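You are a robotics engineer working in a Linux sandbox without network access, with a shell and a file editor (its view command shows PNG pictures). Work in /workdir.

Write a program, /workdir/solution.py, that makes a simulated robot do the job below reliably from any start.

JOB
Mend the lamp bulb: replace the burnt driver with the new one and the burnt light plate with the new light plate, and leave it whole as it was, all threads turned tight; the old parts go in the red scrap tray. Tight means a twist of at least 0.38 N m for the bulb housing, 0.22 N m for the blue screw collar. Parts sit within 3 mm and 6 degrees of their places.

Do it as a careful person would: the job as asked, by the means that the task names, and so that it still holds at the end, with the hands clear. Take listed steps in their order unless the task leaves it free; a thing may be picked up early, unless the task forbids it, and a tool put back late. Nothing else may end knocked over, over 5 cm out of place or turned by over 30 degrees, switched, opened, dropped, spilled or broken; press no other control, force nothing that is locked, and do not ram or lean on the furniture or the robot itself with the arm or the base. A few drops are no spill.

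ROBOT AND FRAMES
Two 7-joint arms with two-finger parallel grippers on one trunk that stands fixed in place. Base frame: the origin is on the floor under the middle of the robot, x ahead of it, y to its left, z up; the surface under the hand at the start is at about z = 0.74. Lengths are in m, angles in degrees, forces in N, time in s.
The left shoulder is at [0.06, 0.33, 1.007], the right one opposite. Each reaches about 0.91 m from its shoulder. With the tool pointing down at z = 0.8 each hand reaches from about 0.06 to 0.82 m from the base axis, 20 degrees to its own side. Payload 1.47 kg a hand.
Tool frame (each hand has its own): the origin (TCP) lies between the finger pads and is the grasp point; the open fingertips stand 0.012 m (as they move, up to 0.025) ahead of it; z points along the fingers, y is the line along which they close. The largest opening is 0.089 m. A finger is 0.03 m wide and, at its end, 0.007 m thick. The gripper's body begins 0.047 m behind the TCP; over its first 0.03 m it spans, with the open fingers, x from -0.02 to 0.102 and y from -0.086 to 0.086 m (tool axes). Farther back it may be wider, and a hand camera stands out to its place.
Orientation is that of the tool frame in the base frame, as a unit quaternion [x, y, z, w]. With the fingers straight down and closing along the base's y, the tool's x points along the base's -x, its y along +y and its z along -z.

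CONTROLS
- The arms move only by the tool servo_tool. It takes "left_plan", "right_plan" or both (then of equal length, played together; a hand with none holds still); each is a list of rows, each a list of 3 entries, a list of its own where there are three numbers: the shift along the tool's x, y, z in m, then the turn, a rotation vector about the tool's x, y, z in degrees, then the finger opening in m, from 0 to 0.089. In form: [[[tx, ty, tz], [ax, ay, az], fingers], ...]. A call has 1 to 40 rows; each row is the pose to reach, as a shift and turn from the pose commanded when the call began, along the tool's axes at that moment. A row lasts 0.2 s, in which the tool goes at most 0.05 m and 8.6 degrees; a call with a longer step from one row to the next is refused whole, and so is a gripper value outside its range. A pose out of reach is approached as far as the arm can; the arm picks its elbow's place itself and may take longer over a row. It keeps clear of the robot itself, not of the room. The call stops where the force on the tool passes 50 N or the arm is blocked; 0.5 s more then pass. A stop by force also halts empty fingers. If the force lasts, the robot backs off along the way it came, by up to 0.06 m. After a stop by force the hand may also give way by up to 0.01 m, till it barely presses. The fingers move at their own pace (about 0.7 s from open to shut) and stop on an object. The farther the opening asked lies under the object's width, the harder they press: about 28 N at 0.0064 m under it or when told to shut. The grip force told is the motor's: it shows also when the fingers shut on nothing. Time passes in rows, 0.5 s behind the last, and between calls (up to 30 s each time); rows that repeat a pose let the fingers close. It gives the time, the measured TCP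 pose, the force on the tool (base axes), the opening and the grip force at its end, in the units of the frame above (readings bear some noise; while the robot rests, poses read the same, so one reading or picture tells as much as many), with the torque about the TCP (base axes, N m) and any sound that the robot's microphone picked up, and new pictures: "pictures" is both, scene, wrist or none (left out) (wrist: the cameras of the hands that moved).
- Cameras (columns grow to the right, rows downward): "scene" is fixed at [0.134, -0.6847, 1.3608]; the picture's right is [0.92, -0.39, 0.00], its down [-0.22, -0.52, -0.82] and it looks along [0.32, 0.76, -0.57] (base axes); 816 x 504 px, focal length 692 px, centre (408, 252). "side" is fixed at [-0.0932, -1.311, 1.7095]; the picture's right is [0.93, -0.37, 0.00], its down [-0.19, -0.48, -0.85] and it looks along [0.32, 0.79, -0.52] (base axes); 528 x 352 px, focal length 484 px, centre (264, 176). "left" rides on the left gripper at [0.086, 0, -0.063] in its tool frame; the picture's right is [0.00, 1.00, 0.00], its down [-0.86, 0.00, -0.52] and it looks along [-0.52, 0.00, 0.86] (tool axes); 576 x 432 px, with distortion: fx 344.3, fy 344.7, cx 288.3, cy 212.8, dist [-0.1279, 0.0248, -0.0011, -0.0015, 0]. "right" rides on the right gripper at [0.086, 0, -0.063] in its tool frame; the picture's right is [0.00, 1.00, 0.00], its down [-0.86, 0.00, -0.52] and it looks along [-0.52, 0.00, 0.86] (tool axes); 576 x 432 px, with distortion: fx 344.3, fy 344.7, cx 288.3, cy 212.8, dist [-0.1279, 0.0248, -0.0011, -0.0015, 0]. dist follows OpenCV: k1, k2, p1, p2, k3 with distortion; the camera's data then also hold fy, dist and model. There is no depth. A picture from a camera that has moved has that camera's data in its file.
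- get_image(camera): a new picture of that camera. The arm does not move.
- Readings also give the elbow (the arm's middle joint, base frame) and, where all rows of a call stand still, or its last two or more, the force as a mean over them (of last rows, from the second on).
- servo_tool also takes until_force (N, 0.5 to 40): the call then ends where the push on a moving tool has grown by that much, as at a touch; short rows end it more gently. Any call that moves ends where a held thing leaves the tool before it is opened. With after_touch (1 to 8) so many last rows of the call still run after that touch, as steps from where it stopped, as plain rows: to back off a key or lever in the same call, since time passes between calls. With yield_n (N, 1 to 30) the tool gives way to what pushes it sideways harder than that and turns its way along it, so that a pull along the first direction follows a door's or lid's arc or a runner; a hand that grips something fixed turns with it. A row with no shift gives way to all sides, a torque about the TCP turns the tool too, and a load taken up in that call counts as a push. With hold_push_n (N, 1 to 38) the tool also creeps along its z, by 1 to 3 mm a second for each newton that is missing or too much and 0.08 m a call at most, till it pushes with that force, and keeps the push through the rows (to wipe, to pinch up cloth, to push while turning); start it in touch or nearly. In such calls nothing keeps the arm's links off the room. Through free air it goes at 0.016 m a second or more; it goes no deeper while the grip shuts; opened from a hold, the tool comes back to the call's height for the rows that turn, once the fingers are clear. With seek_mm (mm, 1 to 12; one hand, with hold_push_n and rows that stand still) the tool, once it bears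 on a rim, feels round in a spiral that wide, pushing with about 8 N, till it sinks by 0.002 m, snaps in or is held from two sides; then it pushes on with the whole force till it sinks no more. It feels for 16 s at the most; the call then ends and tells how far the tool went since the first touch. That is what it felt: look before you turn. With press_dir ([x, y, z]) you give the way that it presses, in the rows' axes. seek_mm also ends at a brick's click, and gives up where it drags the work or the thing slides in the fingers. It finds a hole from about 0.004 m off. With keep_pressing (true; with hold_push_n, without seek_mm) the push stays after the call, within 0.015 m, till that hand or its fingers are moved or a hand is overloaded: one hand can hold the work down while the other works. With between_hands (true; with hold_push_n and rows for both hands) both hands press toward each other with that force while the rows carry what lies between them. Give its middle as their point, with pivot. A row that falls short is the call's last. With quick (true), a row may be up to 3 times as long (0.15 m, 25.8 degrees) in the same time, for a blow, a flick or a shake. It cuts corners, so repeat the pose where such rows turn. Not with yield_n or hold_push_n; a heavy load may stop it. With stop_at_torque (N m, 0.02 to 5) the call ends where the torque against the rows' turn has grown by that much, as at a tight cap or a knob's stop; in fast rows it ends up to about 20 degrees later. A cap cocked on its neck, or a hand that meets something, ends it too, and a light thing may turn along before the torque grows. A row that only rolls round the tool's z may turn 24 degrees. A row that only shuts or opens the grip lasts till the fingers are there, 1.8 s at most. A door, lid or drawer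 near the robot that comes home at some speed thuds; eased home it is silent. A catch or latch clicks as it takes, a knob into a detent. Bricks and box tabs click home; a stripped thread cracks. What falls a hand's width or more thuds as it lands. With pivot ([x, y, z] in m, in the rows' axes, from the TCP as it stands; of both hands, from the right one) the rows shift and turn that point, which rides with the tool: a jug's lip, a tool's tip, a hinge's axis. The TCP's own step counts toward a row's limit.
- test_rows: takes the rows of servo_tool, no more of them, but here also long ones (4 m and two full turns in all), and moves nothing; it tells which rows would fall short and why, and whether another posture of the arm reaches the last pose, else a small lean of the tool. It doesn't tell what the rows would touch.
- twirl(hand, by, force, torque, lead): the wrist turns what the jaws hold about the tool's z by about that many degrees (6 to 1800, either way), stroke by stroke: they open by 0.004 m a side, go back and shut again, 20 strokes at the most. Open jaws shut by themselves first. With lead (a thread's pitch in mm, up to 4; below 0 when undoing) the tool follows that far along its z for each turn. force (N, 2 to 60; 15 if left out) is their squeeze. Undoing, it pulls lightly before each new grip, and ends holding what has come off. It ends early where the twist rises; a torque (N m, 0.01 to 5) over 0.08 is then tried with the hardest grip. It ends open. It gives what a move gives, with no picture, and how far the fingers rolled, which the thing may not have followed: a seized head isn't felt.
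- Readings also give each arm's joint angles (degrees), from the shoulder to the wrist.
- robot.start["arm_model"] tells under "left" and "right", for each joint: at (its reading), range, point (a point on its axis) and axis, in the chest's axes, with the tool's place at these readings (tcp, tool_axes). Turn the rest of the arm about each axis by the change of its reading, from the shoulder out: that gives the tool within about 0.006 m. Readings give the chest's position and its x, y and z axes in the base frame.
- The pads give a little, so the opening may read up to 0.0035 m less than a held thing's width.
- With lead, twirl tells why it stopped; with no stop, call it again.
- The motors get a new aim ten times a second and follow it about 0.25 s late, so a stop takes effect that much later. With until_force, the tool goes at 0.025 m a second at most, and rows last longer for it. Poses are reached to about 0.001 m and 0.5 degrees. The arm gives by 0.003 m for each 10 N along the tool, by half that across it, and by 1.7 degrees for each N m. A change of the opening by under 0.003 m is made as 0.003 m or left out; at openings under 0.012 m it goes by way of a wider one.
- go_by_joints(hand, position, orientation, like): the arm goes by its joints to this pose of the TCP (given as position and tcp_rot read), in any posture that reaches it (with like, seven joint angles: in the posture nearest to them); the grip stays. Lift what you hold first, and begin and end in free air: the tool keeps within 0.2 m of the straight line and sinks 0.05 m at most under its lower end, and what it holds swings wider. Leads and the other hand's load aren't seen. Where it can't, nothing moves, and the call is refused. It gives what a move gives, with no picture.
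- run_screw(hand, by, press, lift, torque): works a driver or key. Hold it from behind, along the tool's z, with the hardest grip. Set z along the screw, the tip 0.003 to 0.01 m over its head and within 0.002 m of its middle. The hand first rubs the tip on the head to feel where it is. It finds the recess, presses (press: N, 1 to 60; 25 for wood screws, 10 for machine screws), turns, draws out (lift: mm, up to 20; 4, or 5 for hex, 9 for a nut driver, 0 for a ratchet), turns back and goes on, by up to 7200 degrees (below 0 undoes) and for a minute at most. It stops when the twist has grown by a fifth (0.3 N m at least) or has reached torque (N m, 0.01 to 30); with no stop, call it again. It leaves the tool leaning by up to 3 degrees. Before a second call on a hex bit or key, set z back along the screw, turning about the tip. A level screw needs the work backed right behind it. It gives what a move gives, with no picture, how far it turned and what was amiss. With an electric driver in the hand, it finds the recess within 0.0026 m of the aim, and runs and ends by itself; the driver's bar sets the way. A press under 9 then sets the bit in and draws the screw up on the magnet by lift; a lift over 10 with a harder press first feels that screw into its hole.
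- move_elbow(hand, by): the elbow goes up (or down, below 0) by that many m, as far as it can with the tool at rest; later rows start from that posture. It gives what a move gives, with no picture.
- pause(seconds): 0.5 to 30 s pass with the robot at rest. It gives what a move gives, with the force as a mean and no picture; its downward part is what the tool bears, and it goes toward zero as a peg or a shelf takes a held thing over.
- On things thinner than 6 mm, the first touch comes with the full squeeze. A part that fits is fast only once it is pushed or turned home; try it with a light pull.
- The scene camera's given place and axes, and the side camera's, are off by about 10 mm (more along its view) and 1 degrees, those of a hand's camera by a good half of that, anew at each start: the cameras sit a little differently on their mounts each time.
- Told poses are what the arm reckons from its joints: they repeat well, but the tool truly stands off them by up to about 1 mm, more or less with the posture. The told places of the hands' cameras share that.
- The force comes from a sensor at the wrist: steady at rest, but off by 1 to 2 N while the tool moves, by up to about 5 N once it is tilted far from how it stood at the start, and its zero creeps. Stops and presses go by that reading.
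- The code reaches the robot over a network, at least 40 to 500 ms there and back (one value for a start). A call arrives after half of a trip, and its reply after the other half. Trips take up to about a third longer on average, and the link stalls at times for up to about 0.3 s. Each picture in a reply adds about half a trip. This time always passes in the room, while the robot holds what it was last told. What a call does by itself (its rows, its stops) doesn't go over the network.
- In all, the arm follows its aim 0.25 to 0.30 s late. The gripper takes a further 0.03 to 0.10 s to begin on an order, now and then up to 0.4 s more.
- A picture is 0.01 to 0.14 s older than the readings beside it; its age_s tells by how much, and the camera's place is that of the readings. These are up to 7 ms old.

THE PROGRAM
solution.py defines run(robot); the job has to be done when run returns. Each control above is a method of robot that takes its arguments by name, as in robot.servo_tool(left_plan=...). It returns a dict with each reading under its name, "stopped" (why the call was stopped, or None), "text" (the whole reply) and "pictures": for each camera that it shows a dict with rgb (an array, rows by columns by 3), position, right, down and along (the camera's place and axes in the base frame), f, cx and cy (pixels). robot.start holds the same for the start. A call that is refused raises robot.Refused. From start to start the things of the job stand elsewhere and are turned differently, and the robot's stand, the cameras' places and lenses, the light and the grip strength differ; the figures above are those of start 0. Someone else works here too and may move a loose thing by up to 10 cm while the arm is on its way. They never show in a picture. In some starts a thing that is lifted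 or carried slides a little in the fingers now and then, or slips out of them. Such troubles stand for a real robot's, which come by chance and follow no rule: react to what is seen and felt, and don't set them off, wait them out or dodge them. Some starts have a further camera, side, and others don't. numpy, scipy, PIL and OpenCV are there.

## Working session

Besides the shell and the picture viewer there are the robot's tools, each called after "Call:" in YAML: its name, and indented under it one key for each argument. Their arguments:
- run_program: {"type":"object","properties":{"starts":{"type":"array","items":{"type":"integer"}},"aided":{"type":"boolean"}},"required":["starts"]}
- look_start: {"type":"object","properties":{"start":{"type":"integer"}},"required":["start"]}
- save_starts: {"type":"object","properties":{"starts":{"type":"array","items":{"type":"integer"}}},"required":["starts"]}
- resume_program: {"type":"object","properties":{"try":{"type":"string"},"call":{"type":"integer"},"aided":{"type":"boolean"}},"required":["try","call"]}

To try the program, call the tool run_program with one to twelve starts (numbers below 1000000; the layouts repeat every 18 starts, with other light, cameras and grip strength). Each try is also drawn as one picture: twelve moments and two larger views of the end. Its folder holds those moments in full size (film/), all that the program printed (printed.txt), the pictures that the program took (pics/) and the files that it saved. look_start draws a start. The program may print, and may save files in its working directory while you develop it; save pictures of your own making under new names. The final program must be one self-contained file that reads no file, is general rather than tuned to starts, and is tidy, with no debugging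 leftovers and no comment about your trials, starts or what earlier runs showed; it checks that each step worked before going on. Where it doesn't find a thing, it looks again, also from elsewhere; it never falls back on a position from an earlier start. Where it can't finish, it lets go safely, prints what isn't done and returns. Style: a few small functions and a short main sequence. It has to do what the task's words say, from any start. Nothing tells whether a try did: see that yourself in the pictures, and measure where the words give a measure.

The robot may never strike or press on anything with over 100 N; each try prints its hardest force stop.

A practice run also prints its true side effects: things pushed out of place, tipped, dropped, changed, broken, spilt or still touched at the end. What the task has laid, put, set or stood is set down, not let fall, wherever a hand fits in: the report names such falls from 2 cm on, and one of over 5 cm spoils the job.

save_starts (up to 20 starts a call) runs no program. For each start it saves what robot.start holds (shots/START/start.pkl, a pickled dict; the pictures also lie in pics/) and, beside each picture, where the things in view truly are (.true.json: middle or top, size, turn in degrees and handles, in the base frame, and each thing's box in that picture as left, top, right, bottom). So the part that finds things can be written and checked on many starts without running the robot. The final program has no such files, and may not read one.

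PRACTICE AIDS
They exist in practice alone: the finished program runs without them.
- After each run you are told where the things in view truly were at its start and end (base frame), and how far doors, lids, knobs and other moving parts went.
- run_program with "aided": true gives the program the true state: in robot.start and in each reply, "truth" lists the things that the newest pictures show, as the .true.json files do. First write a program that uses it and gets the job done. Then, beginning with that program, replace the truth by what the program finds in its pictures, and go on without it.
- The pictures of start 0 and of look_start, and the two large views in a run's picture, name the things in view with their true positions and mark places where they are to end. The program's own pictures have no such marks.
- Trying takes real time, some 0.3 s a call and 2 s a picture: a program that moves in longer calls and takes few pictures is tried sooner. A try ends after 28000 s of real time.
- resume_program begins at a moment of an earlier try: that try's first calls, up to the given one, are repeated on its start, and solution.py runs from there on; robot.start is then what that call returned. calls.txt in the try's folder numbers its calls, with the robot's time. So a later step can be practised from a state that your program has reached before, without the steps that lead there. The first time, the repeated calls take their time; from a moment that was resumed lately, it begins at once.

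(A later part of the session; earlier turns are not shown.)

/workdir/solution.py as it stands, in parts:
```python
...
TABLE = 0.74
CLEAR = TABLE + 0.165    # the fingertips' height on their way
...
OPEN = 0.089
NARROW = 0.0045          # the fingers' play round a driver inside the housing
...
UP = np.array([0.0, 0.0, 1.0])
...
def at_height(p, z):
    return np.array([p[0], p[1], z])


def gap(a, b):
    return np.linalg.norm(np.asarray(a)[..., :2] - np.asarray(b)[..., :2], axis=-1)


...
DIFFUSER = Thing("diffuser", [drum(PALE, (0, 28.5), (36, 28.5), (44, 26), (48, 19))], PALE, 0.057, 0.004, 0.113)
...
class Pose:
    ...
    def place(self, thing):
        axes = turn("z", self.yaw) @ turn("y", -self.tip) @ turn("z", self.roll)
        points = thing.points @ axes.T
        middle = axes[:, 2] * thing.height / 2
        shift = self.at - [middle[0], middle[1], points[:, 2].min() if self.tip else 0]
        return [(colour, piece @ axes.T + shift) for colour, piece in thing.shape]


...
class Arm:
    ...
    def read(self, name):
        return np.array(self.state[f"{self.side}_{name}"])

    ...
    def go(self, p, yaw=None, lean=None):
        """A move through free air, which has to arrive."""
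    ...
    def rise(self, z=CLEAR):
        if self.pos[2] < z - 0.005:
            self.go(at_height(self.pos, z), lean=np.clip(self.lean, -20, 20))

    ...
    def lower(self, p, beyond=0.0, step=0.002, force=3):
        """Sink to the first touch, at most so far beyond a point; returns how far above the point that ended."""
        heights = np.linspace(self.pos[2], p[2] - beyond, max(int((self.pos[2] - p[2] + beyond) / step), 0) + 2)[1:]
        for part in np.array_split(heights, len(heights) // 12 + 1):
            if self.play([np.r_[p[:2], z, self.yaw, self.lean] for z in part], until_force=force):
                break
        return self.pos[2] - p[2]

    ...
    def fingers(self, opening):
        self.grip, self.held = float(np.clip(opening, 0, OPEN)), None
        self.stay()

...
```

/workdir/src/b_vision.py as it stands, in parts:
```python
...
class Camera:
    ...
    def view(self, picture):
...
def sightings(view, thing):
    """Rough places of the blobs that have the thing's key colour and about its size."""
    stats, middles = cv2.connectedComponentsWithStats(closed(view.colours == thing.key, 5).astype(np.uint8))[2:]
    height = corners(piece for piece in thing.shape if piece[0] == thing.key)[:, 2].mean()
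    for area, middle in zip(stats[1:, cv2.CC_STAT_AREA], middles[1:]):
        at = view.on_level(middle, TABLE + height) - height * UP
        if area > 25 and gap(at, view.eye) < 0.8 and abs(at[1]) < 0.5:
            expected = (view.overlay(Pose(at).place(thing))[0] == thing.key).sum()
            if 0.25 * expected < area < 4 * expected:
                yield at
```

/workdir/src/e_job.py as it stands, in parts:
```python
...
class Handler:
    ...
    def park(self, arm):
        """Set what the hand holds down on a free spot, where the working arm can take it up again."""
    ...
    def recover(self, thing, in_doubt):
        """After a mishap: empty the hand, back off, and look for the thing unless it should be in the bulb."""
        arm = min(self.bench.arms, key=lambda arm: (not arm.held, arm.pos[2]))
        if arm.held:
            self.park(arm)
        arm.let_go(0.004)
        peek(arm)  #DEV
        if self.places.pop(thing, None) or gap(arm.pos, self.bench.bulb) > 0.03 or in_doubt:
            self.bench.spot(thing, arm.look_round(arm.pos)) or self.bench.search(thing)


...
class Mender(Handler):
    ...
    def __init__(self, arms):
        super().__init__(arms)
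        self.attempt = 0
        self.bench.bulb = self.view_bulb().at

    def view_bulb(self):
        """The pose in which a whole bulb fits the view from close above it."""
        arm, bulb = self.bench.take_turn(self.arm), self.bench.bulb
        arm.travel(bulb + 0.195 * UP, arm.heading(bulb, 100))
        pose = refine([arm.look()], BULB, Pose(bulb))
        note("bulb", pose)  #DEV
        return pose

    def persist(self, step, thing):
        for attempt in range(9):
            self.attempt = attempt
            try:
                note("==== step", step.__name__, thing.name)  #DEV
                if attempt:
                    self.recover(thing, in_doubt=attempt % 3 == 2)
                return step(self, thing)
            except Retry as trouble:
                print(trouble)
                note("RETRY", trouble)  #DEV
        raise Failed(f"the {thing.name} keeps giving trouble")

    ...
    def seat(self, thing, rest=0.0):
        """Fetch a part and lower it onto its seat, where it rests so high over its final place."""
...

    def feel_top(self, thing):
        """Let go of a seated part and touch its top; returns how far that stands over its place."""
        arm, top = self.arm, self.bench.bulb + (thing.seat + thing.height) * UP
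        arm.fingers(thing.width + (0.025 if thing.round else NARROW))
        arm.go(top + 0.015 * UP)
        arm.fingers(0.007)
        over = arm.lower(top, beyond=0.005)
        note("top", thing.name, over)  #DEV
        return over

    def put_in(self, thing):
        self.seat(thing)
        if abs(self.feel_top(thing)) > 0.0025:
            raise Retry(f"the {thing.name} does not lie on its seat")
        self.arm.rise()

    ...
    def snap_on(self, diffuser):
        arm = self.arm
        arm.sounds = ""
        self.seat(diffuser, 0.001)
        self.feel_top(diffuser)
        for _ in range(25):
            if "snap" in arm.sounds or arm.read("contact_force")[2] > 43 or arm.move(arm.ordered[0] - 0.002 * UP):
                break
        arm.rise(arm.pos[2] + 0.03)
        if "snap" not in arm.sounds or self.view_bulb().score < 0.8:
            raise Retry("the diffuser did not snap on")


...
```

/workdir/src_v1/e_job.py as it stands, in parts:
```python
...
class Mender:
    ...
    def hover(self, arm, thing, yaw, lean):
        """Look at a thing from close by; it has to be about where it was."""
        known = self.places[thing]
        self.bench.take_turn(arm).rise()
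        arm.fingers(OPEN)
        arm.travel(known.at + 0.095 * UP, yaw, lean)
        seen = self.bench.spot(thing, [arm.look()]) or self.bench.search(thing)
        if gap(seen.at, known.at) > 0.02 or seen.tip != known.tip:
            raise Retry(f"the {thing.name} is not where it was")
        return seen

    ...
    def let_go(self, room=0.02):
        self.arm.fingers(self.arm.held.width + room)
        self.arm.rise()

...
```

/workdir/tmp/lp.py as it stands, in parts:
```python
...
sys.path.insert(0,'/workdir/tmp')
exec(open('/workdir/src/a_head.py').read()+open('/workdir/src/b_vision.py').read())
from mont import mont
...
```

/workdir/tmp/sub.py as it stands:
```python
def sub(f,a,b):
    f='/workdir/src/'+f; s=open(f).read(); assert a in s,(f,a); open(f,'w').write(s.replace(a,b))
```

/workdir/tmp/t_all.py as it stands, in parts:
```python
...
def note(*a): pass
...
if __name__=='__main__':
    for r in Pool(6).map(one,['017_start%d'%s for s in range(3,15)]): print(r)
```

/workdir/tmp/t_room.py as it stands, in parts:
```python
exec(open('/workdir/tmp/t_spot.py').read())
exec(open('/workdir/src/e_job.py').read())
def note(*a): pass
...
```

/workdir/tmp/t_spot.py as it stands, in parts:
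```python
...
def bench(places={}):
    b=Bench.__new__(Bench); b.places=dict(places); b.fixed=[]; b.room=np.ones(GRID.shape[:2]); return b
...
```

```bash
cd /workdir; python3 - <<'E'
import sys; sys.path.insert(0,'tmp')
from sub import sub
f='e_job.py'
sub(f,'''        self.bench.bulb = self.view_bulb().at
''','''        self.bench.bulb = self.view_bulb().at
        self.bench.bulb[2] += self.feel_top(DIFFUSER)
        self.arm.rise(CLEAR + 0.02)
''')
old=open('src/e_job.py').read()
a=old.index('    def feel_top('); b=old.index('    def put_in(')
new=old[:a]+old[b:]
new=new.replace('''    def persist(''','''    def feel_top(self, thing):
        """Touch the top of a part in the bulb; returns how far it stands over its place."""
        arm, top = self.arm, self.bench.bulb + (thing.seat + thing.height) * UP
        arm.go(top + 0.015 * UP)
        arm.fingers(0.007)
        over = arm.lower(top, beyond=0.008)
        note("top", thing.name, over)  #DEV
        return over

    def persist(''')
open('src/e_job.py','w').write(new)
sub(f,'''        self.seat(thing)
''','''        self.seat(thing)
        self.arm.fingers(thing.width + (0.025 if thing.round else NARROW))
''')
sub(f,'''        self.feel_top(diffuser)
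''','''        arm.fingers(OPEN)
        self.feel_top(diffuser)
''')
sub(f,'''            if arm.held:
                mender.park(arm)
            arm.let_go(0.004)
''','''            if arm.held:
                mender.park(arm)
        with suppress(Failed):
            if arm.held:
                arm.lower(at_height(arm.pos, TABLE))
            arm.let_go(0.004)
''')
sub('b_vision.py','''gap(at, view.eye) < 0.8 and abs(at[1]) < 0.5:''','''0.1 < at[0] < 0.9 and abs(at[1]) < 0.5:''')
E
python3 build.py final; sed -n '/^# -* handling parts/,$p' solution.py; cd tmp; OMP_NUM_THREADS=1 sed -i 's/Pool(6).map(/map(/' t_all.py; OMP_NUM_THREADS=1 python3 t_all.py | cut -c1-110
```

```text
final 894 lines
# ---------------------------------------------------------------- handling parts

def grip_yaws(thing, pose, across=(0, 90, 180, 270)):
    return YAWS if thing.round else pose.yaw + np.array((0, 180) if pose.tip else across)


def grip_point(thing, pose, lean=0.0):
    return pose.at + ((0.004 if pose.tip else thing.hold) + abs(lean) / 5000) * UP


def by_the_head(pose):
    """The point, yaw and lean at which the hand takes a lying driver to stand it up."""
    return pose.at + turn("z", pose.yaw) @ [-0.014, 0, 0.007], pose.yaw, 25


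class Handler:
    """Picking up and setting down. One arm works on the bulb; the other only hands things on."""

    def __init__(self, arms):
        self.bench = bench = Bench(arms)
        self.places = bench.places
        self.arm = min(arms, key=lambda arm: gap([bench.bulb, bench.places[TRAY].at], arm.shoulder).max())

    def hover(self, arm, thing, yaw, lean=0.0):
        """Look at a thing from close by; it has to be about where it was."""
        known = self.places[thing]
        self.bench.take_turn(arm)
        views = [] if thing.round else arm.look_round(known.at)
        arm.travel(known.at + 0.07 * UP, yaw, lean)
        seen = self.bench.spot(thing, views + [arm.look()])
        if not seen or gap(seen.at, known.at) > 0.11:
            self.bench.avoid(known.at, 0.005)
        if not seen or gap(seen.at, known.at) > 0.02 or seen.tip != known.tip:
            raise Retry(f"the {thing.name} is not where it was")
        return seen

    def reach_for(self, arm, thing, p, yaw, lean=0.0):
        """Come down over a thing on the table and grip it."""
        arm.travel(p + 0.06 * UP, yaw, lean)
        arm.fingers(thing.width + 0.03)
        if arm.lower(p, step=0.004, force=4) > 0.004:
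            raise Retry(f"the fingers came down on something beside the {thing.name}")
        arm.seize(thing, self.places.pop(thing))

    def set_down(self, arm, spot, yaw, lean):
        """Lower what the hand holds till it rests, let go and leave upward."""
        thing, p = arm.held, spot - arm.load.at
        arm.travel(p + 0.035 * UP, yaw, lean)
        over = arm.lower(p, beyond=0.008)
        if over > 0.016:
            raise Retry(f"something is in the way of the {thing.name}")
        self.places[thing] = replace(arm.load, at=spot, yaw=arm.load.yaw + yaw)
        arm.let_go()

    def park(self, arm):
        """Set what the hand holds down on a free spot, where the working arm can take it up again."""
        def merit(option):
            (room, spot), yaw = option
            margins = [0.02, bench.ease(arm, thing, spot - load.at, yaw, arm.load_lean)]
            if load.tip:
                margins.append(bench.ease(self.arm, thing, *by_the_head(Pose(spot, load.yaw + yaw))))
            return room + 2 * min(margins) - abs(wrapped(yaw - arm.heading(spot, 150))) / 1e5
        bench, thing, load = self.bench, arm.held, arm.load
        for _ in range(4):
            (_, spot), yaw = max(product(bench.free_spots({arm, self.arm}), YAWS), key=merit)
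            arm.travel(at_height(spot, CLEAR), yaw)
            if np.isin(arm.look().sample(GRID)[gap(GRID, spot) < 0.045], (WOOD, HIDDEN)).mean() > 0.9:
                return self.set_down(arm, spot, yaw, arm.load_lean)
            bench.avoid(spot, 0.045)
        raise Retry(f"there is no room for the {thing.name}")

    def shift(self, thing):
        """Fetch a thing from an awkward place to a free spot, with whichever arm gets at it best."""
        def way(arm):
            pose = self.places[thing]
            return self.bench.way(arm, thing, grip_point(thing, pose), grip_yaws(thing, pose))
        arm = max(self.bench.arms, key=lambda arm: way(arm)[0] + 0.01 * (arm is self.arm))
        if way(arm)[0] < -0.06:
            raise Failed(f"the {thing.name} is out of reach")
        pose = self.hover(arm, thing, *way(arm)[1:])
        _, yaw, lean = way(arm)
        self.reach_for(arm, thing, grip_point(thing, pose, lean), yaw, lean)
        self.park(arm)

    def stand_up(self, thing):
        """Take a lying driver with a leaning hand, and tip it a quarter turn onto its foot."""
        arm = self.arm
        if self.bench.ease(arm, thing, *by_the_head(self.places[thing])) < 0.005:
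            self.shift(thing)
        pose = self.hover(arm, thing, self.places[thing].yaw)
        self.reach_for(arm, thing, *by_the_head(pose))
        arm.load, arm.load_lean = Pose(-0.039 * UP, pose.roll), arm.lean - 90
        self.park(arm)

    def pick(self, thing):
        """Take a part from the table, centred in the fingers by two grips at right angles."""
        def way():
            pose = self.places[thing]
            return self.bench.way(arm, thing, grip_point(thing, pose), grip_yaws(thing, pose, (90, 270)), [0], (0, 45, 90))
        arm = self.arm
        if self.places[thing].tip:
            self.stand_up(thing)
        if way()[0] < 0.005:
            self.shift(thing)
        pose = self.hover(arm, thing, way()[1] + 90)
        yaw = way()[1]
        self.reach_for(arm, thing, grip_point(thing, pose), yaw + 90)
        pose = replace(pose, at=at_height(arm.pos, pose.at[2]))
        arm.fingers(thing.width + 0.025)
        arm.go(grip_point(thing, pose), yaw, 0)
        arm.seize(thing, pose)

    def find_tray(self):
        arm, bench = self.arm, self.bench
        return bench.spot(TRAY, [arm.look()]) or bench.find(TRAY, arm.look_round(arm.pos))

    def put_in_tray(self):
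        """Set what the hand holds down in the emptier half of the tray."""
        arm, bench, thing = self.arm, self.bench, self.arm.held
        for _ in range(4):
            tray = self.places[TRAY]
            halves = [tray.at + turn("z", tray.yaw) @ [x, 0, TRAY_FLOOR] for x in (0.03, -0.03)]
            spot = max(halves, key=lambda half: gap(half, self.places.get(OLD_PLATE, Pose(arm.shoulder)).at))
            _, yaw, lean = bench.way(arm, thing, spot - arm.load.at)
            bench.take_turn(arm).travel(at_height(spot, CLEAR), yaw, lean)
            if gap(self.find_tray().at, tray.at) < 0.012:
                self.set_down(arm, spot, yaw, lean)
                self.find_tray()
                if bench.in_tray(spot):
                    return
                break
        raise Retry(f"the tray moved away from under the {thing.name}")

    def recover(self, thing, in_doubt):
        """After a mishap: empty the hand, back off, and look for the thing unless it should be in the bulb."""
        arm = min(self.bench.arms, key=lambda arm: (not arm.held, arm.pos[2]))
        if arm.held:
            self.park(arm)
        arm.let_go(0.004)
        if self.places.pop(thing, None) or gap(arm.pos, self.bench.bulb) > 0.03 or in_doubt:
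            self.bench.spot(thing, arm.look_round(arm.pos)) or self.bench.search(thing)


# ---------------------------------------------------------------- the job

class Mender(Handler):
    """The steps. Each starts from wherever its part is, so that it can be tried again."""

    def __init__(self, arms):
        super().__init__(arms)
        self.attempt = 0
        self.bench.bulb = self.view_bulb().at
        self.bench.bulb[2] += self.feel_top(DIFFUSER)
        self.arm.rise(CLEAR + 0.02)

    def view_bulb(self):
        """The pose in which a whole bulb fits the view from close above it."""
        arm, bulb = self.bench.take_turn(self.arm), self.bench.bulb
        arm.travel(bulb + 0.195 * UP, arm.heading(bulb, 100))
        pose = refine([arm.look()], BULB, Pose(bulb))
        return pose

    def feel_top(self, thing):
        """Touch the top of a part in the bulb; returns how far it stands over its place."""
        arm, top = self.arm, self.bench.bulb + (thing.seat + thing.height) * UP
        arm.go(top + 0.015 * UP)
        arm.fingers(0.007)
        over = arm.lower(top, beyond=0.008)
        return over

    def persist(self, step, thing):
        for attempt in range(9):
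            self.attempt = attempt
            try:
                if attempt:
                    self.recover(thing, in_doubt=attempt % 3 == 2)
                return step(self, thing)
            except Retry as trouble:
                print(trouble)
        raise Failed(f"the {thing.name} keeps giving trouble")

    def in_bulb(self, thing, over=0.0):
        return self.bench.bulb + (thing.seat + thing.hold + over) * UP

    def grip_in_bulb(self, thing):
        """The fingers go into the housing for a seated driver, and close over its rim on one that may lean."""
        arm = self.bench.take_turn(self.arm)
        askew = self.attempt > 0 and not thing.round
        p = self.in_bulb(thing, 0.008 * askew)
        arm.rise()
        arm.fingers(OPEN if askew else thing.width + (0.03 if thing.round else NARROW))
        arm.travel(self.in_bulb(thing, 0.035), self.bench.base_yaw + (180 if askew and self.attempt % 2 == 0 else 90))
        over = arm.lower(p, step=0.004, force=4)
        if over > 0.012:
            raise Retry(f"the fingers came down on the {thing.name}")
        if over > 0.002:
            arm.go(arm.pos + 0.002 * UP)
        arm.seize(thing, Pose(self.in_bulb(thing, -thing.hold), self.bench.base_yaw))

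    def regrip_collar(self, height, by):
        self.arm.fingers(0.078)
        self.arm.go(self.in_bulb(COLLAR, height), self.arm.heading(self.bench.bulb, by), 0)
        self.arm.seize(COLLAR)

    def feel_axis(self, collar):
        """The fixed collar draws the hand that grips it onto the bulb's axis."""
        arm, bench = self.arm, self.bench
        self.grip_in_bulb(collar)
        for by in (180, 90, None):
            across = arm.axes[:, 1] * [1, 1, 0]
            bench.bulb = bench.bulb + across * (across @ (arm.pos - bench.bulb))
            if by:
                self.regrip_collar(0, by + bench.base_yaw - arm.heading(bench.bulb))
        arm.let_go()

    def unscrew(self):
        arm = self.arm
        for stroke in range(8):
            if (stroke >= 5 or self.attempt) and not arm.move(arm.pos + 0.012 * UP, step=0.002, until_force=5):
                return
            self.regrip_collar(stroke * PITCH * 2 / 3, 55)
            arm.move(self.in_bulb(COLLAR, (stroke + 1) * PITCH * 2 / 3), arm.yaw + 240, twist=15)

    def lift_out(self, thing):
        arm = self.arm
        self.grip_in_bulb(thing)
        if thing is COLLAR:
            self.unscrew()
        if arm.move(self.in_bulb(thing, 0.024), step=0.003, until_force=8 if thing is COLLAR else 40):
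            arm.let_go(NARROW)
            raise Retry(f"the {thing.name} does not come off")
        arm.rise()

    def take_off(self, thing):
        if thing not in self.places:
            self.lift_out(thing)
            self.park(self.arm)

    def scrap(self, thing):
        if thing not in self.places:
            self.lift_out(thing)
        elif self.bench.in_tray(self.places[thing].at):
            return
        else:
            self.pick(thing)
        self.put_in_tray()

    def seat(self, thing, rest=0.0):
        """Fetch a part and lower it onto its seat, where it rests so high over its final place."""
        arm = self.arm
        self.take_off(thing)
        self.pick(thing)
        yaw = arm.heading(self.bench.bulb, 180) if thing.round else self.bench.base_yaw - arm.load.yaw
        p = self.in_bulb(thing, rest)
        arm.travel(self.in_bulb(thing, 0.03), yaw)
        over = arm.lower(p, beyond=0.004)
        if over > 0.002:
            arm.feel_in()
        if arm.pos[2] - p[2] > 0.002:
            raise Retry(f"the {thing.name} did not go in")

    def put_in(self, thing):
        self.seat(thing)
        self.arm.fingers(thing.width + (0.025 if thing.round else NARROW))
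        if abs(self.feel_top(thing)) > 0.0025:
            raise Retry(f"the {thing.name} does not lie on its seat")
        self.arm.rise()

    def screw_on(self, collar):
        arm, height = self.arm, 3 * PITCH
        self.seat(collar, height)
        for _ in range(9):
            yaw, by = arm.yaw, arm.yaw - arm.heading(self.bench.bulb, 55)
            stopped = arm.move(self.in_bulb(collar, height - PITCH * by / 360), yaw - by, twist=8, stop_at_torque=0.12)
            height -= PITCH * (yaw - arm.yaw) / 360
            if stopped:
                break
            self.regrip_collar(height, 295)
        arm.fingers(0.078)
        slack = arm.read("wrist_torque")[2]
        self.regrip_collar(0, 200)
        while height < 0.002 and arm.yaw > arm.heading(self.bench.bulb, 80):
            arm.move(self.in_bulb(collar), arm.yaw - 4)
            if arm.read("wrist_torque")[2] - slack > TIGHT:
                return arm.let_go()
        arm.let_go()
        raise Retry("the collar did not screw home")

    def snap_on(self, diffuser):
        arm = self.arm
        arm.sounds = ""
        self.seat(diffuser, 0.001)
        arm.fingers(OPEN)
        self.feel_top(diffuser)
        for _ in range(25):
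            if "snap" in arm.sounds or arm.read("contact_force")[2] > 43 or arm.move(arm.ordered[0] - 0.002 * UP):
                break
        arm.rise(arm.pos[2] + 0.03)
        if "snap" not in arm.sounds or self.view_bulb().score < 0.8:
            raise Retry("the diffuser did not snap on")


STEPS = [(Mender.take_off, DIFFUSER), (Mender.feel_axis, COLLAR), (Mender.take_off, COLLAR),
         (Mender.scrap, OLD_PLATE), (Mender.take_off, CUP), (Mender.scrap, OLD_DRIVER),
         (Mender.put_in, NEW_DRIVER), (Mender.put_in, CUP), (Mender.put_in, NEW_PLATE),
         (Mender.screw_on, COLLAR), (Mender.snap_on, DIFFUSER)]


def run(robot):
    arms = [Arm(robot, "right"), Arm(robot, "left")]
    steps, mender = list(STEPS), None
    try:
        mender = Mender(arms)
        while steps:
            mender.persist(*steps[0])
            del steps[0]
        print("The bulb is mended.")
    except Failed as trouble:
        print(f"Stopped: {trouble}.")
        print("Not done:", ", ".join(f"{step.__name__.replace('_', ' ')} {thing.name}" for step, thing in steps))
    for arm in arms:
        with suppress(Failed):
            if arm.held:
                mender.park(arm)
        with suppress(Failed):
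            if arm.held:
                arm.lower(at_height(arm.pos, TABLE))
            arm.let_go(0.004)
            arm.withdraw()
017_start3 | bulb 0.6/0.80 | scrap 2.2/0.94 | new d 1.4/0.61 y83 t0 | new l 2.8/0.82 | cooli 0.8/0.99 | white 
017_start4 | bulb 2.7/0.78 | scrap 2.6/0.95 | new d 2.9/0.71 y83 t0 | new l 5.6/0.63 | old 1.6/1.00
017_start5 | bulb 2.5/0.76 | scrap 2.7/0.94 | new d 4.3/0.79 y89 t90 | new l 2.2/0.74 | old 2.2/1.00
017_start6 | bulb 4.1/0.82 | scrap 5.8/0.87 | new d 5.1/0.51 y95 t0 | new l 4.7/0.83 | cooli 1.5/0.98 | white 
017_start7 | bulb 2.4/0.70 | scrap 4.0/0.85 | new d 1.8/0.58 y94 t0 | new l 1.1/0.77 | cooli 0.8/0.99 | new l 
017_start8 | bulb 2.4/0.75 | scrap 4.2/0.96 | new d 4.4/0.71 y86 t0 | new l 4.9/0.82 | cooli 3.0/0.98 | white 
017_start9 | bulb 1.8/0.72 | scrap 2.6/0.85 | new d 2.5/0.77 y94 t0 | new l 2.7/0.82 | cooli 1.0/0.99 | white 
017_start10 | bulb 1.2/0.82 | scrap 2.3/0.86 | new d 2.5/0.71 y90 t0 | new l 3.2/0.82 | cooli 1.8/0.99 | white
017_start11 | bulb 3.8/0.72 | scrap 2.5/0.90 | new d 4.0/0.69 y90 t0 | new l 3.6/0.88 | cooli 1.0/0.99 | white
017_start12 | bulb 1.3/0.71 | scrap 1.6/0.92 | new d 6.5/0.54 y51 t0 | new l 1.2/0.77 | cooli 1.8/0.98 | white
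017_start13 | bulb 2.8/0.69 | scrap 3.5/0.93 | new d 2.6/0.64 y81 t0 | new l 1.6/0.72 | cooli 1.8/0.98 | white
017_start14 | bulb 1.7/0.79 | scrap 2.0/0.94 | new d 1.8/0.78 y88 t0 | new l 2.5/0.83 | cooli 1.2/0.99 | white
```

```bash
cd /workdir && ls && wc -l src/*.py solution.py && cat src/a_head.py src/c_arm.py
```

```text
build.py
pics
runs
shots
solution.py
src
src_v1
src_v2
start0
tmp
  138 src/a_head.py
  143 src/b_vision.py
  178 src/c_arm.py
  110 src/d_bench.py
  346 src/e_job.py
   58 src/z_dev.py
  894 solution.py
 1867 total
"""Mend the lamp bulb: strip it down, swap driver and light plate, and build it up again."""
from contextlib import suppress
from copy import copy
from dataclasses import dataclass, replace
from itertools import product

import cv2
import numpy as np
from scipy.ndimage import distance_transform_edt
from scipy.optimize import least_squares
from scipy.spatial.transform import Rotation

TABLE = 0.74
CLEAR = TABLE + 0.165    # the fingertips' height on their way
LEAD = 0.025             # from the TCP to the shut fingertips
OPEN = 0.089
NARROW = 0.0045          # the fingers' play round a driver inside the housing
TRAY_FLOOR = 0.004
RIM = 0.094              # the housing's height over the table
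PITCH = 0.002            # of the collar's thread
TIGHT = 0.45             # N m; it passes through the collar's thread and the housing's
UP = np.array([0.0, 0.0, 1.0])
WOOD, PALE, BLUE, GREEN, YELLOW, RED, DARK, HIDDEN = range(1, 9)


class Failed(Exception):
    """The job cannot go on."""


class Retry(Failed):
    """A step went wrong and may be tried again."""


def turn(axis, degrees):
    return cv2.Rodrigues(np.radians(degrees) * np.eye(3)["xyz".index(axis)])[0]


def bearing(vector):
    return np.degrees(np.arctan2(vector[1], vector[0]))


def wrapped(degrees, period=360):
    return (degrees + period / 2) % period - period / 2


def at_height(p, z):
    return np.array([p[0], p[1], z])


def gap(a, b):
    return np.linalg.norm(np.asarray(a)[..., :2] - np.asarray(b)[..., :2], axis=-1)


# ---------------------------------------------------------------- the things

def box(colour, xs, ys, zs):
    return colour, np.array(list(product(xs, ys, zs))) / 1000


def drum(colour, *rings):
    """A convex body of revolution, from (height, radius) pairs in mm."""
    angles = np.linspace(0, 2 * np.pi, 24, endpoint=False)
    return colour, np.array([(r * np.cos(a), r * np.sin(a), z) for z, r in rings for a in angles]) / 1000


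def corners(pieces):
    return np.concatenate([points for _, points in pieces])


@dataclass(eq=False, repr=False)
class Thing:
    name: str
    shape: list             # convex coloured pieces, upright, with the foot at the origin
    key: int                # the colour that gives it away
    width: float = 0.0      # between the fingers
    hold: float = 0.0       # the fingertips' height over its foot in the grip
    seat: float = 0.0       # its foot's height over the table in the bulb
    round: bool = True

    @property
    def points(self):
        return corners(self.shape)

    @property
    def radius(self):
        return gap(self.points, (0, 0)).max()

    @property
    def height(self):
        return self.points[:, 2].max()

    @property
    def stances(self):
        """The (yaw, tip, roll) in which it may rest; a slender thing may have tipped over."""
        tipped = [(90, roll) for roll in (0, 90, 180, 270) if self.radius < 0.015]
        return [(yaw, *lie) for yaw in ([0] if self.round else range(0, 360, 45)) for lie in [(0, 0), *tipped]]


def driver_shape(board, coils, foot):
    return [box(board, (5.2, 7), (-9, 9), (0, 50)), box(board, (-7, 5.2), (-8.5, 8.5), (36, 50)),
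            box(coils, (-3, 4), (-6.5, 6.5), (9, 36)), box(foot, (-6, 5.2), (-8, 8), (0, 9))]


def plate_shape(colour):
    return [drum(colour, (0, 23), (2, 23)), drum(colour, (2, 7), (14, 7)), drum(PALE, (14, 7))]


DIFFUSER = Thing("diffuser", [drum(PALE, (0, 28.5), (36, 28.5), (44, 26), (48, 19))], PALE, 0.057, 0.004, 0.113)
COLLAR = Thing("collar", [drum(BLUE, (0, 29.3), (27, 29.3)), drum(BLUE, (27, 26), (33, 26)), drum(HIDDEN, (33, 22))], BLUE, 0.0585, 0.001, 0.086)
CUP = Thing("cooling cup", [drum(HIDDEN, (4, 24.4), (17, 24.4)), drum(PALE, (17, 24.4))], PALE, 0.0487, 0.004, 0.090)
NEW_PLATE = Thing("new light plate", plate_shape(PALE), PALE, 0.014, 0.004, 0.107)
OLD_PLATE = Thing("burnt light plate", plate_shape(HIDDEN), PALE, 0.014, 0.004, 0.107)
NEW_DRIVER = Thing("new driver", driver_shape(GREEN, BLUE, YELLOW), GREEN, 0.014, 0.036, 0.052, round=False)
OLD_DRIVER = Thing("burnt driver", driver_shape(DARK, DARK, DARK), DARK, 0.014, 0.036, 0.052, round=False)
PARTS = [DIFFUSER, COLLAR, CUP, NEW_PLATE, OLD_PLATE, NEW_DRIVER, OLD_DRIVER]
TRAY = Thing("scrap tray", [box(RED, (-73, 73), (-58, 58), (0, 28))], RED, round=False)
BULB = Thing("bulb", [drum(HIDDEN, (20, 18), (50, 16), (76, 26), (86, 26)), drum(BLUE, (86, 29.3), (113, 29.3)),
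                      drum(PALE, (113, 28.5), (149, 28.5), (157, 26), (161, 19))], BLUE)
BASE = Thing("base", [box(DARK, (-50, 50), (-50, 50), (0, 18)), drum(HIDDEN, (18, 27), (161, 31))], DARK, round=False)


@dataclass
class Pose:
    """Where a thing rests: the point under its middle, its heading, and how it has tipped over."""
    at: np.ndarray
    yaw: float = 0.0
    tip: float = 0.0
    roll: float = 0.0
    score: float = 0.0

    def place(self, thing):
        axes = turn("z", self.yaw) @ turn("y", -self.tip) @ turn("z", self.roll)
        points = thing.points @ axes.T
        middle = axes[:, 2] * thing.height / 2
        shift = self.at - [middle[0], middle[1], points[:, 2].min() if self.tip else 0]
        return [(colour, piece @ axes.T + shift) for colour, piece in thing.shape]


# ---------------------------------------------------------------- moving

LOST = "the held thing left the tool"


def tool_axes(yaw, lean=0.0):
    """Fingers down, leaning toward the heading; the camera rides on the other side."""
    return turn("z", yaw) @ turn("y", -lean) @ np.diag([-1.0, 1.0, -1.0])


class Arm:
    """One arm, steered by its fingertips. Its wrist turns once round, from the heading away from its shoulder."""

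    def __init__(self, robot, side):
        self.robot, self.side, self.state = robot, side, robot.start
        self.sign = 1 if side == "left" else -1
        self.shoulder = np.array([0.06, 0.33 * self.sign, 1.007])
        self.grip, self.camera, self.sounds = OPEN, None, ""
        self.held = self.load = self.load_lean = None
        self.yaw = self.heading(self.pos, 180 + self.sign * self.read("joint angles")[6])
        self.adopt_pose()

    def read(self, name):
        return np.array(self.state[f"{self.side}_{name}"])

    @property
    def axes(self):
        return Rotation.from_quat(self.read("tcp_rot")).as_matrix()

    @property
    def pos(self):
        return self.read("position") + LEAD * self.axes[:, 2]

    def heading(self, p, by=0.0):
        return bearing(p - self.shoulder) + by

    def adopt_pose(self):
        self.ordered = self.pos, self.axes
        self.yaw += wrapped(bearing(self.axes[:, 1]) - 90 - self.yaw)
        self.lean = np.degrees(np.arctan2(-self.axes[2, 0], -self.axes[2, 2]))

    def play(self, poses, **options):
        """Pass through (x, y, z, yaw, lean) poses; returns why the arm stopped early, if it did.

        Rows count from the pose last ordered, which is drawn a part of the way toward the measured one."""
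        origin, axes = self.ordered
        turns = [axes.T @ tool_axes(*pose[3:]) for pose in poses]
        rows = [[(axes.T @ (pose[:3] - origin) + LEAD * (UP - turned[:, 2])).tolist(),
                 Rotation.from_matrix(turned).as_rotvec(degrees=True).tolist(), self.grip]
                for pose, turned in zip(poses, turns)]
        try:
            self.state = self.robot.servo_tool(**{self.side + "_plan": rows}, **options)
        except self.robot.Refused as reason:
            raise Retry(f"a move was refused: {reason}") from None
        self.sounds += self.state["text"].partition("heard")[2].partition("\n")[0]
        stopped, (*p, self.yaw, self.lean) = self.state["stopped"] or "", poses[-1]
        if stopped or np.linalg.norm(self.pos - p) > 0.015:
            self.adopt_pose()
        else:
            axes = Rotation.from_matrix([tool_axes(self.yaw, self.lean), self.axes]).mean([0.7, 0.3]).as_matrix()
            self.ordered = 0.7 * np.array(p) + 0.3 * self.pos, axes
        if self.held and (self.read("opening") < self.held.width - 0.005 or LOST in stopped):
            thing, self.held = self.held, None
            raise Retry(f"the {thing.name} slipped out of the fingers")
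        return stopped

    def move(self, p, yaw=None, lean=None, step=0.04, twist=7.5, **options):
        """A straight move in rows of at most this step and twist."""
        start = np.r_[self.ordered[0], self.yaw, self.lean]
        end = np.r_[p, self.yaw if yaw is None else yaw, self.lean if lean is None else lean]
        count = int(max(np.linalg.norm((end - start)[:3]) / step, np.linalg.norm((end - start)[3:]) / twist)) + 1
        poses = np.linspace(start, end, count + 1)[1:]
        for part in np.array_split(poses, -(-count // int(170 // twist))):
            if stopped := self.play([*part, part[-1]], **options):
                break
        return stopped

    def go(self, p, yaw=None, lean=None):
        """A move through free air, which has to arrive."""
        if yaw is not None:
            yaw = self.heading(p, (yaw - self.heading(p)) % 360)
        for _ in range(3):
            rolls = np.linalg.norm(self.ordered[0] - p) < 0.002 and self.ordered[1][2, 2] < -0.9999 and not lean
            stopped = self.move(p, yaw, lean, twist=20 if rolls else 7.5)
            if stopped and LOST not in stopped:
                break
            if np.linalg.norm(self.pos - p) < 0.015:
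                return
        raise Retry(f"the {self.side} hand did not get to {np.round(p, 2)}")

    def rise(self, z=CLEAR):
        if self.pos[2] < z - 0.005:
            self.go(at_height(self.pos, z), lean=np.clip(self.lean, -20, 20))

    def travel(self, p, yaw, lean=0.0):
        """Go to a pose over the top of everything that stands about."""
        if gap(self.pos, p) > 0.02 or abs(wrapped(yaw - self.yaw)) > 20:
            self.rise()
            if p[2] < CLEAR:
                self.go(at_height(p, CLEAR), yaw, lean)
        self.go(p, yaw, lean)

    def lower(self, p, beyond=0.0, step=0.002, force=3):
        """Sink to the first touch, at most so far beyond a point; returns how far above the point that ended."""
        heights = np.linspace(self.pos[2], p[2] - beyond, max(int((self.pos[2] - p[2] + beyond) / step), 0) + 2)[1:]
        for part in np.array_split(heights, len(heights) // 12 + 1):
            if self.play([np.r_[p[:2], z, self.yaw, self.lean] for z in part], until_force=force):
                break
        return self.pos[2] - p[2]

    def stay(self, **options):
        return self.play([np.r_[self.ordered[0], self.yaw, self.lean]] * 2, **options)

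    def feel_in(self):
        """Feel for the seat under the held part, then give way to any sideways push that is left."""
        self.stay(hold_push_n=6, seek_mm=5)
        for _ in range(5):
            self.adopt_pose()
            push = at_height(self.read("contact_force"), 0)
            if np.linalg.norm(push) < 2.5:
                break
            self.move(self.pos + push / 4000)

    def fingers(self, opening):
        self.grip, self.held = float(np.clip(opening, 0, OPEN)), None
        self.stay()

    def seize(self, thing, pose=None):
        """Grip a thing, and note how it rests in relation to the hand."""
        self.fingers(thing.width - 0.01)
        if not -0.004 < self.read("opening") - thing.width < 0.006:
            raise Retry(f"the fingers did not close on the {thing.name}")
        pose = pose or Pose(self.pos - thing.hold * UP)
        self.held, self.load_lean = thing, self.lean
        self.load = replace(pose, at=(pose.at - self.pos) * UP, yaw=pose.yaw - self.yaw)

    def let_go(self, room=0.03):
        self.fingers(self.read("opening") + room)
        self.rise()

    def picture(self):
        if not self.held and self.grip < OPEN:
            self.fingers(OPEN)
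        return self.robot.get_image(camera=self.side)["pictures"][self.side]

    def look(self):
        return self.camera.view(self.picture())

    def look_round(self, p):
        """Views of a place from three sides."""
        p = at_height(p + 0.15 * (self.shoulder - p), 0.97)
        views = []
        for by in (60, 180, 300)[::1 if self.yaw < self.heading(self.pos, 180) else -1]:
            self.travel(p, self.heading(p, by))
            views.append(self.look())
        return views

    def survey(self, lookouts):
        """Views from high over the table."""
        pictures = []
        self.rise()
        for x, y, yaw in lookouts:
            self.go(np.array([x, y * self.sign, 1.125]), yaw * self.sign, 0)
            pictures.append(self.picture())
        self.camera = self.camera or Camera(pictures, self.pos, self.axes)
        self.withdraw()
        return [self.camera.view(picture) for picture in pictures]

    def withdraw(self):
        """Up and out to the arm's own side."""
        rest = np.array([0.29, 0.56 * self.sign, 1.075])
        if gap(self.pos, rest) > 0.02:
            self.rise()
            self.move(at_height(self.pos + 0.1 * (self.shoulder - self.pos), rest[2]))
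            self.go(rest, self.heading(rest, 180 - 120 * self.sign), 0)
            self.state = self.robot.move_elbow(hand=self.side, by=0.2)
```

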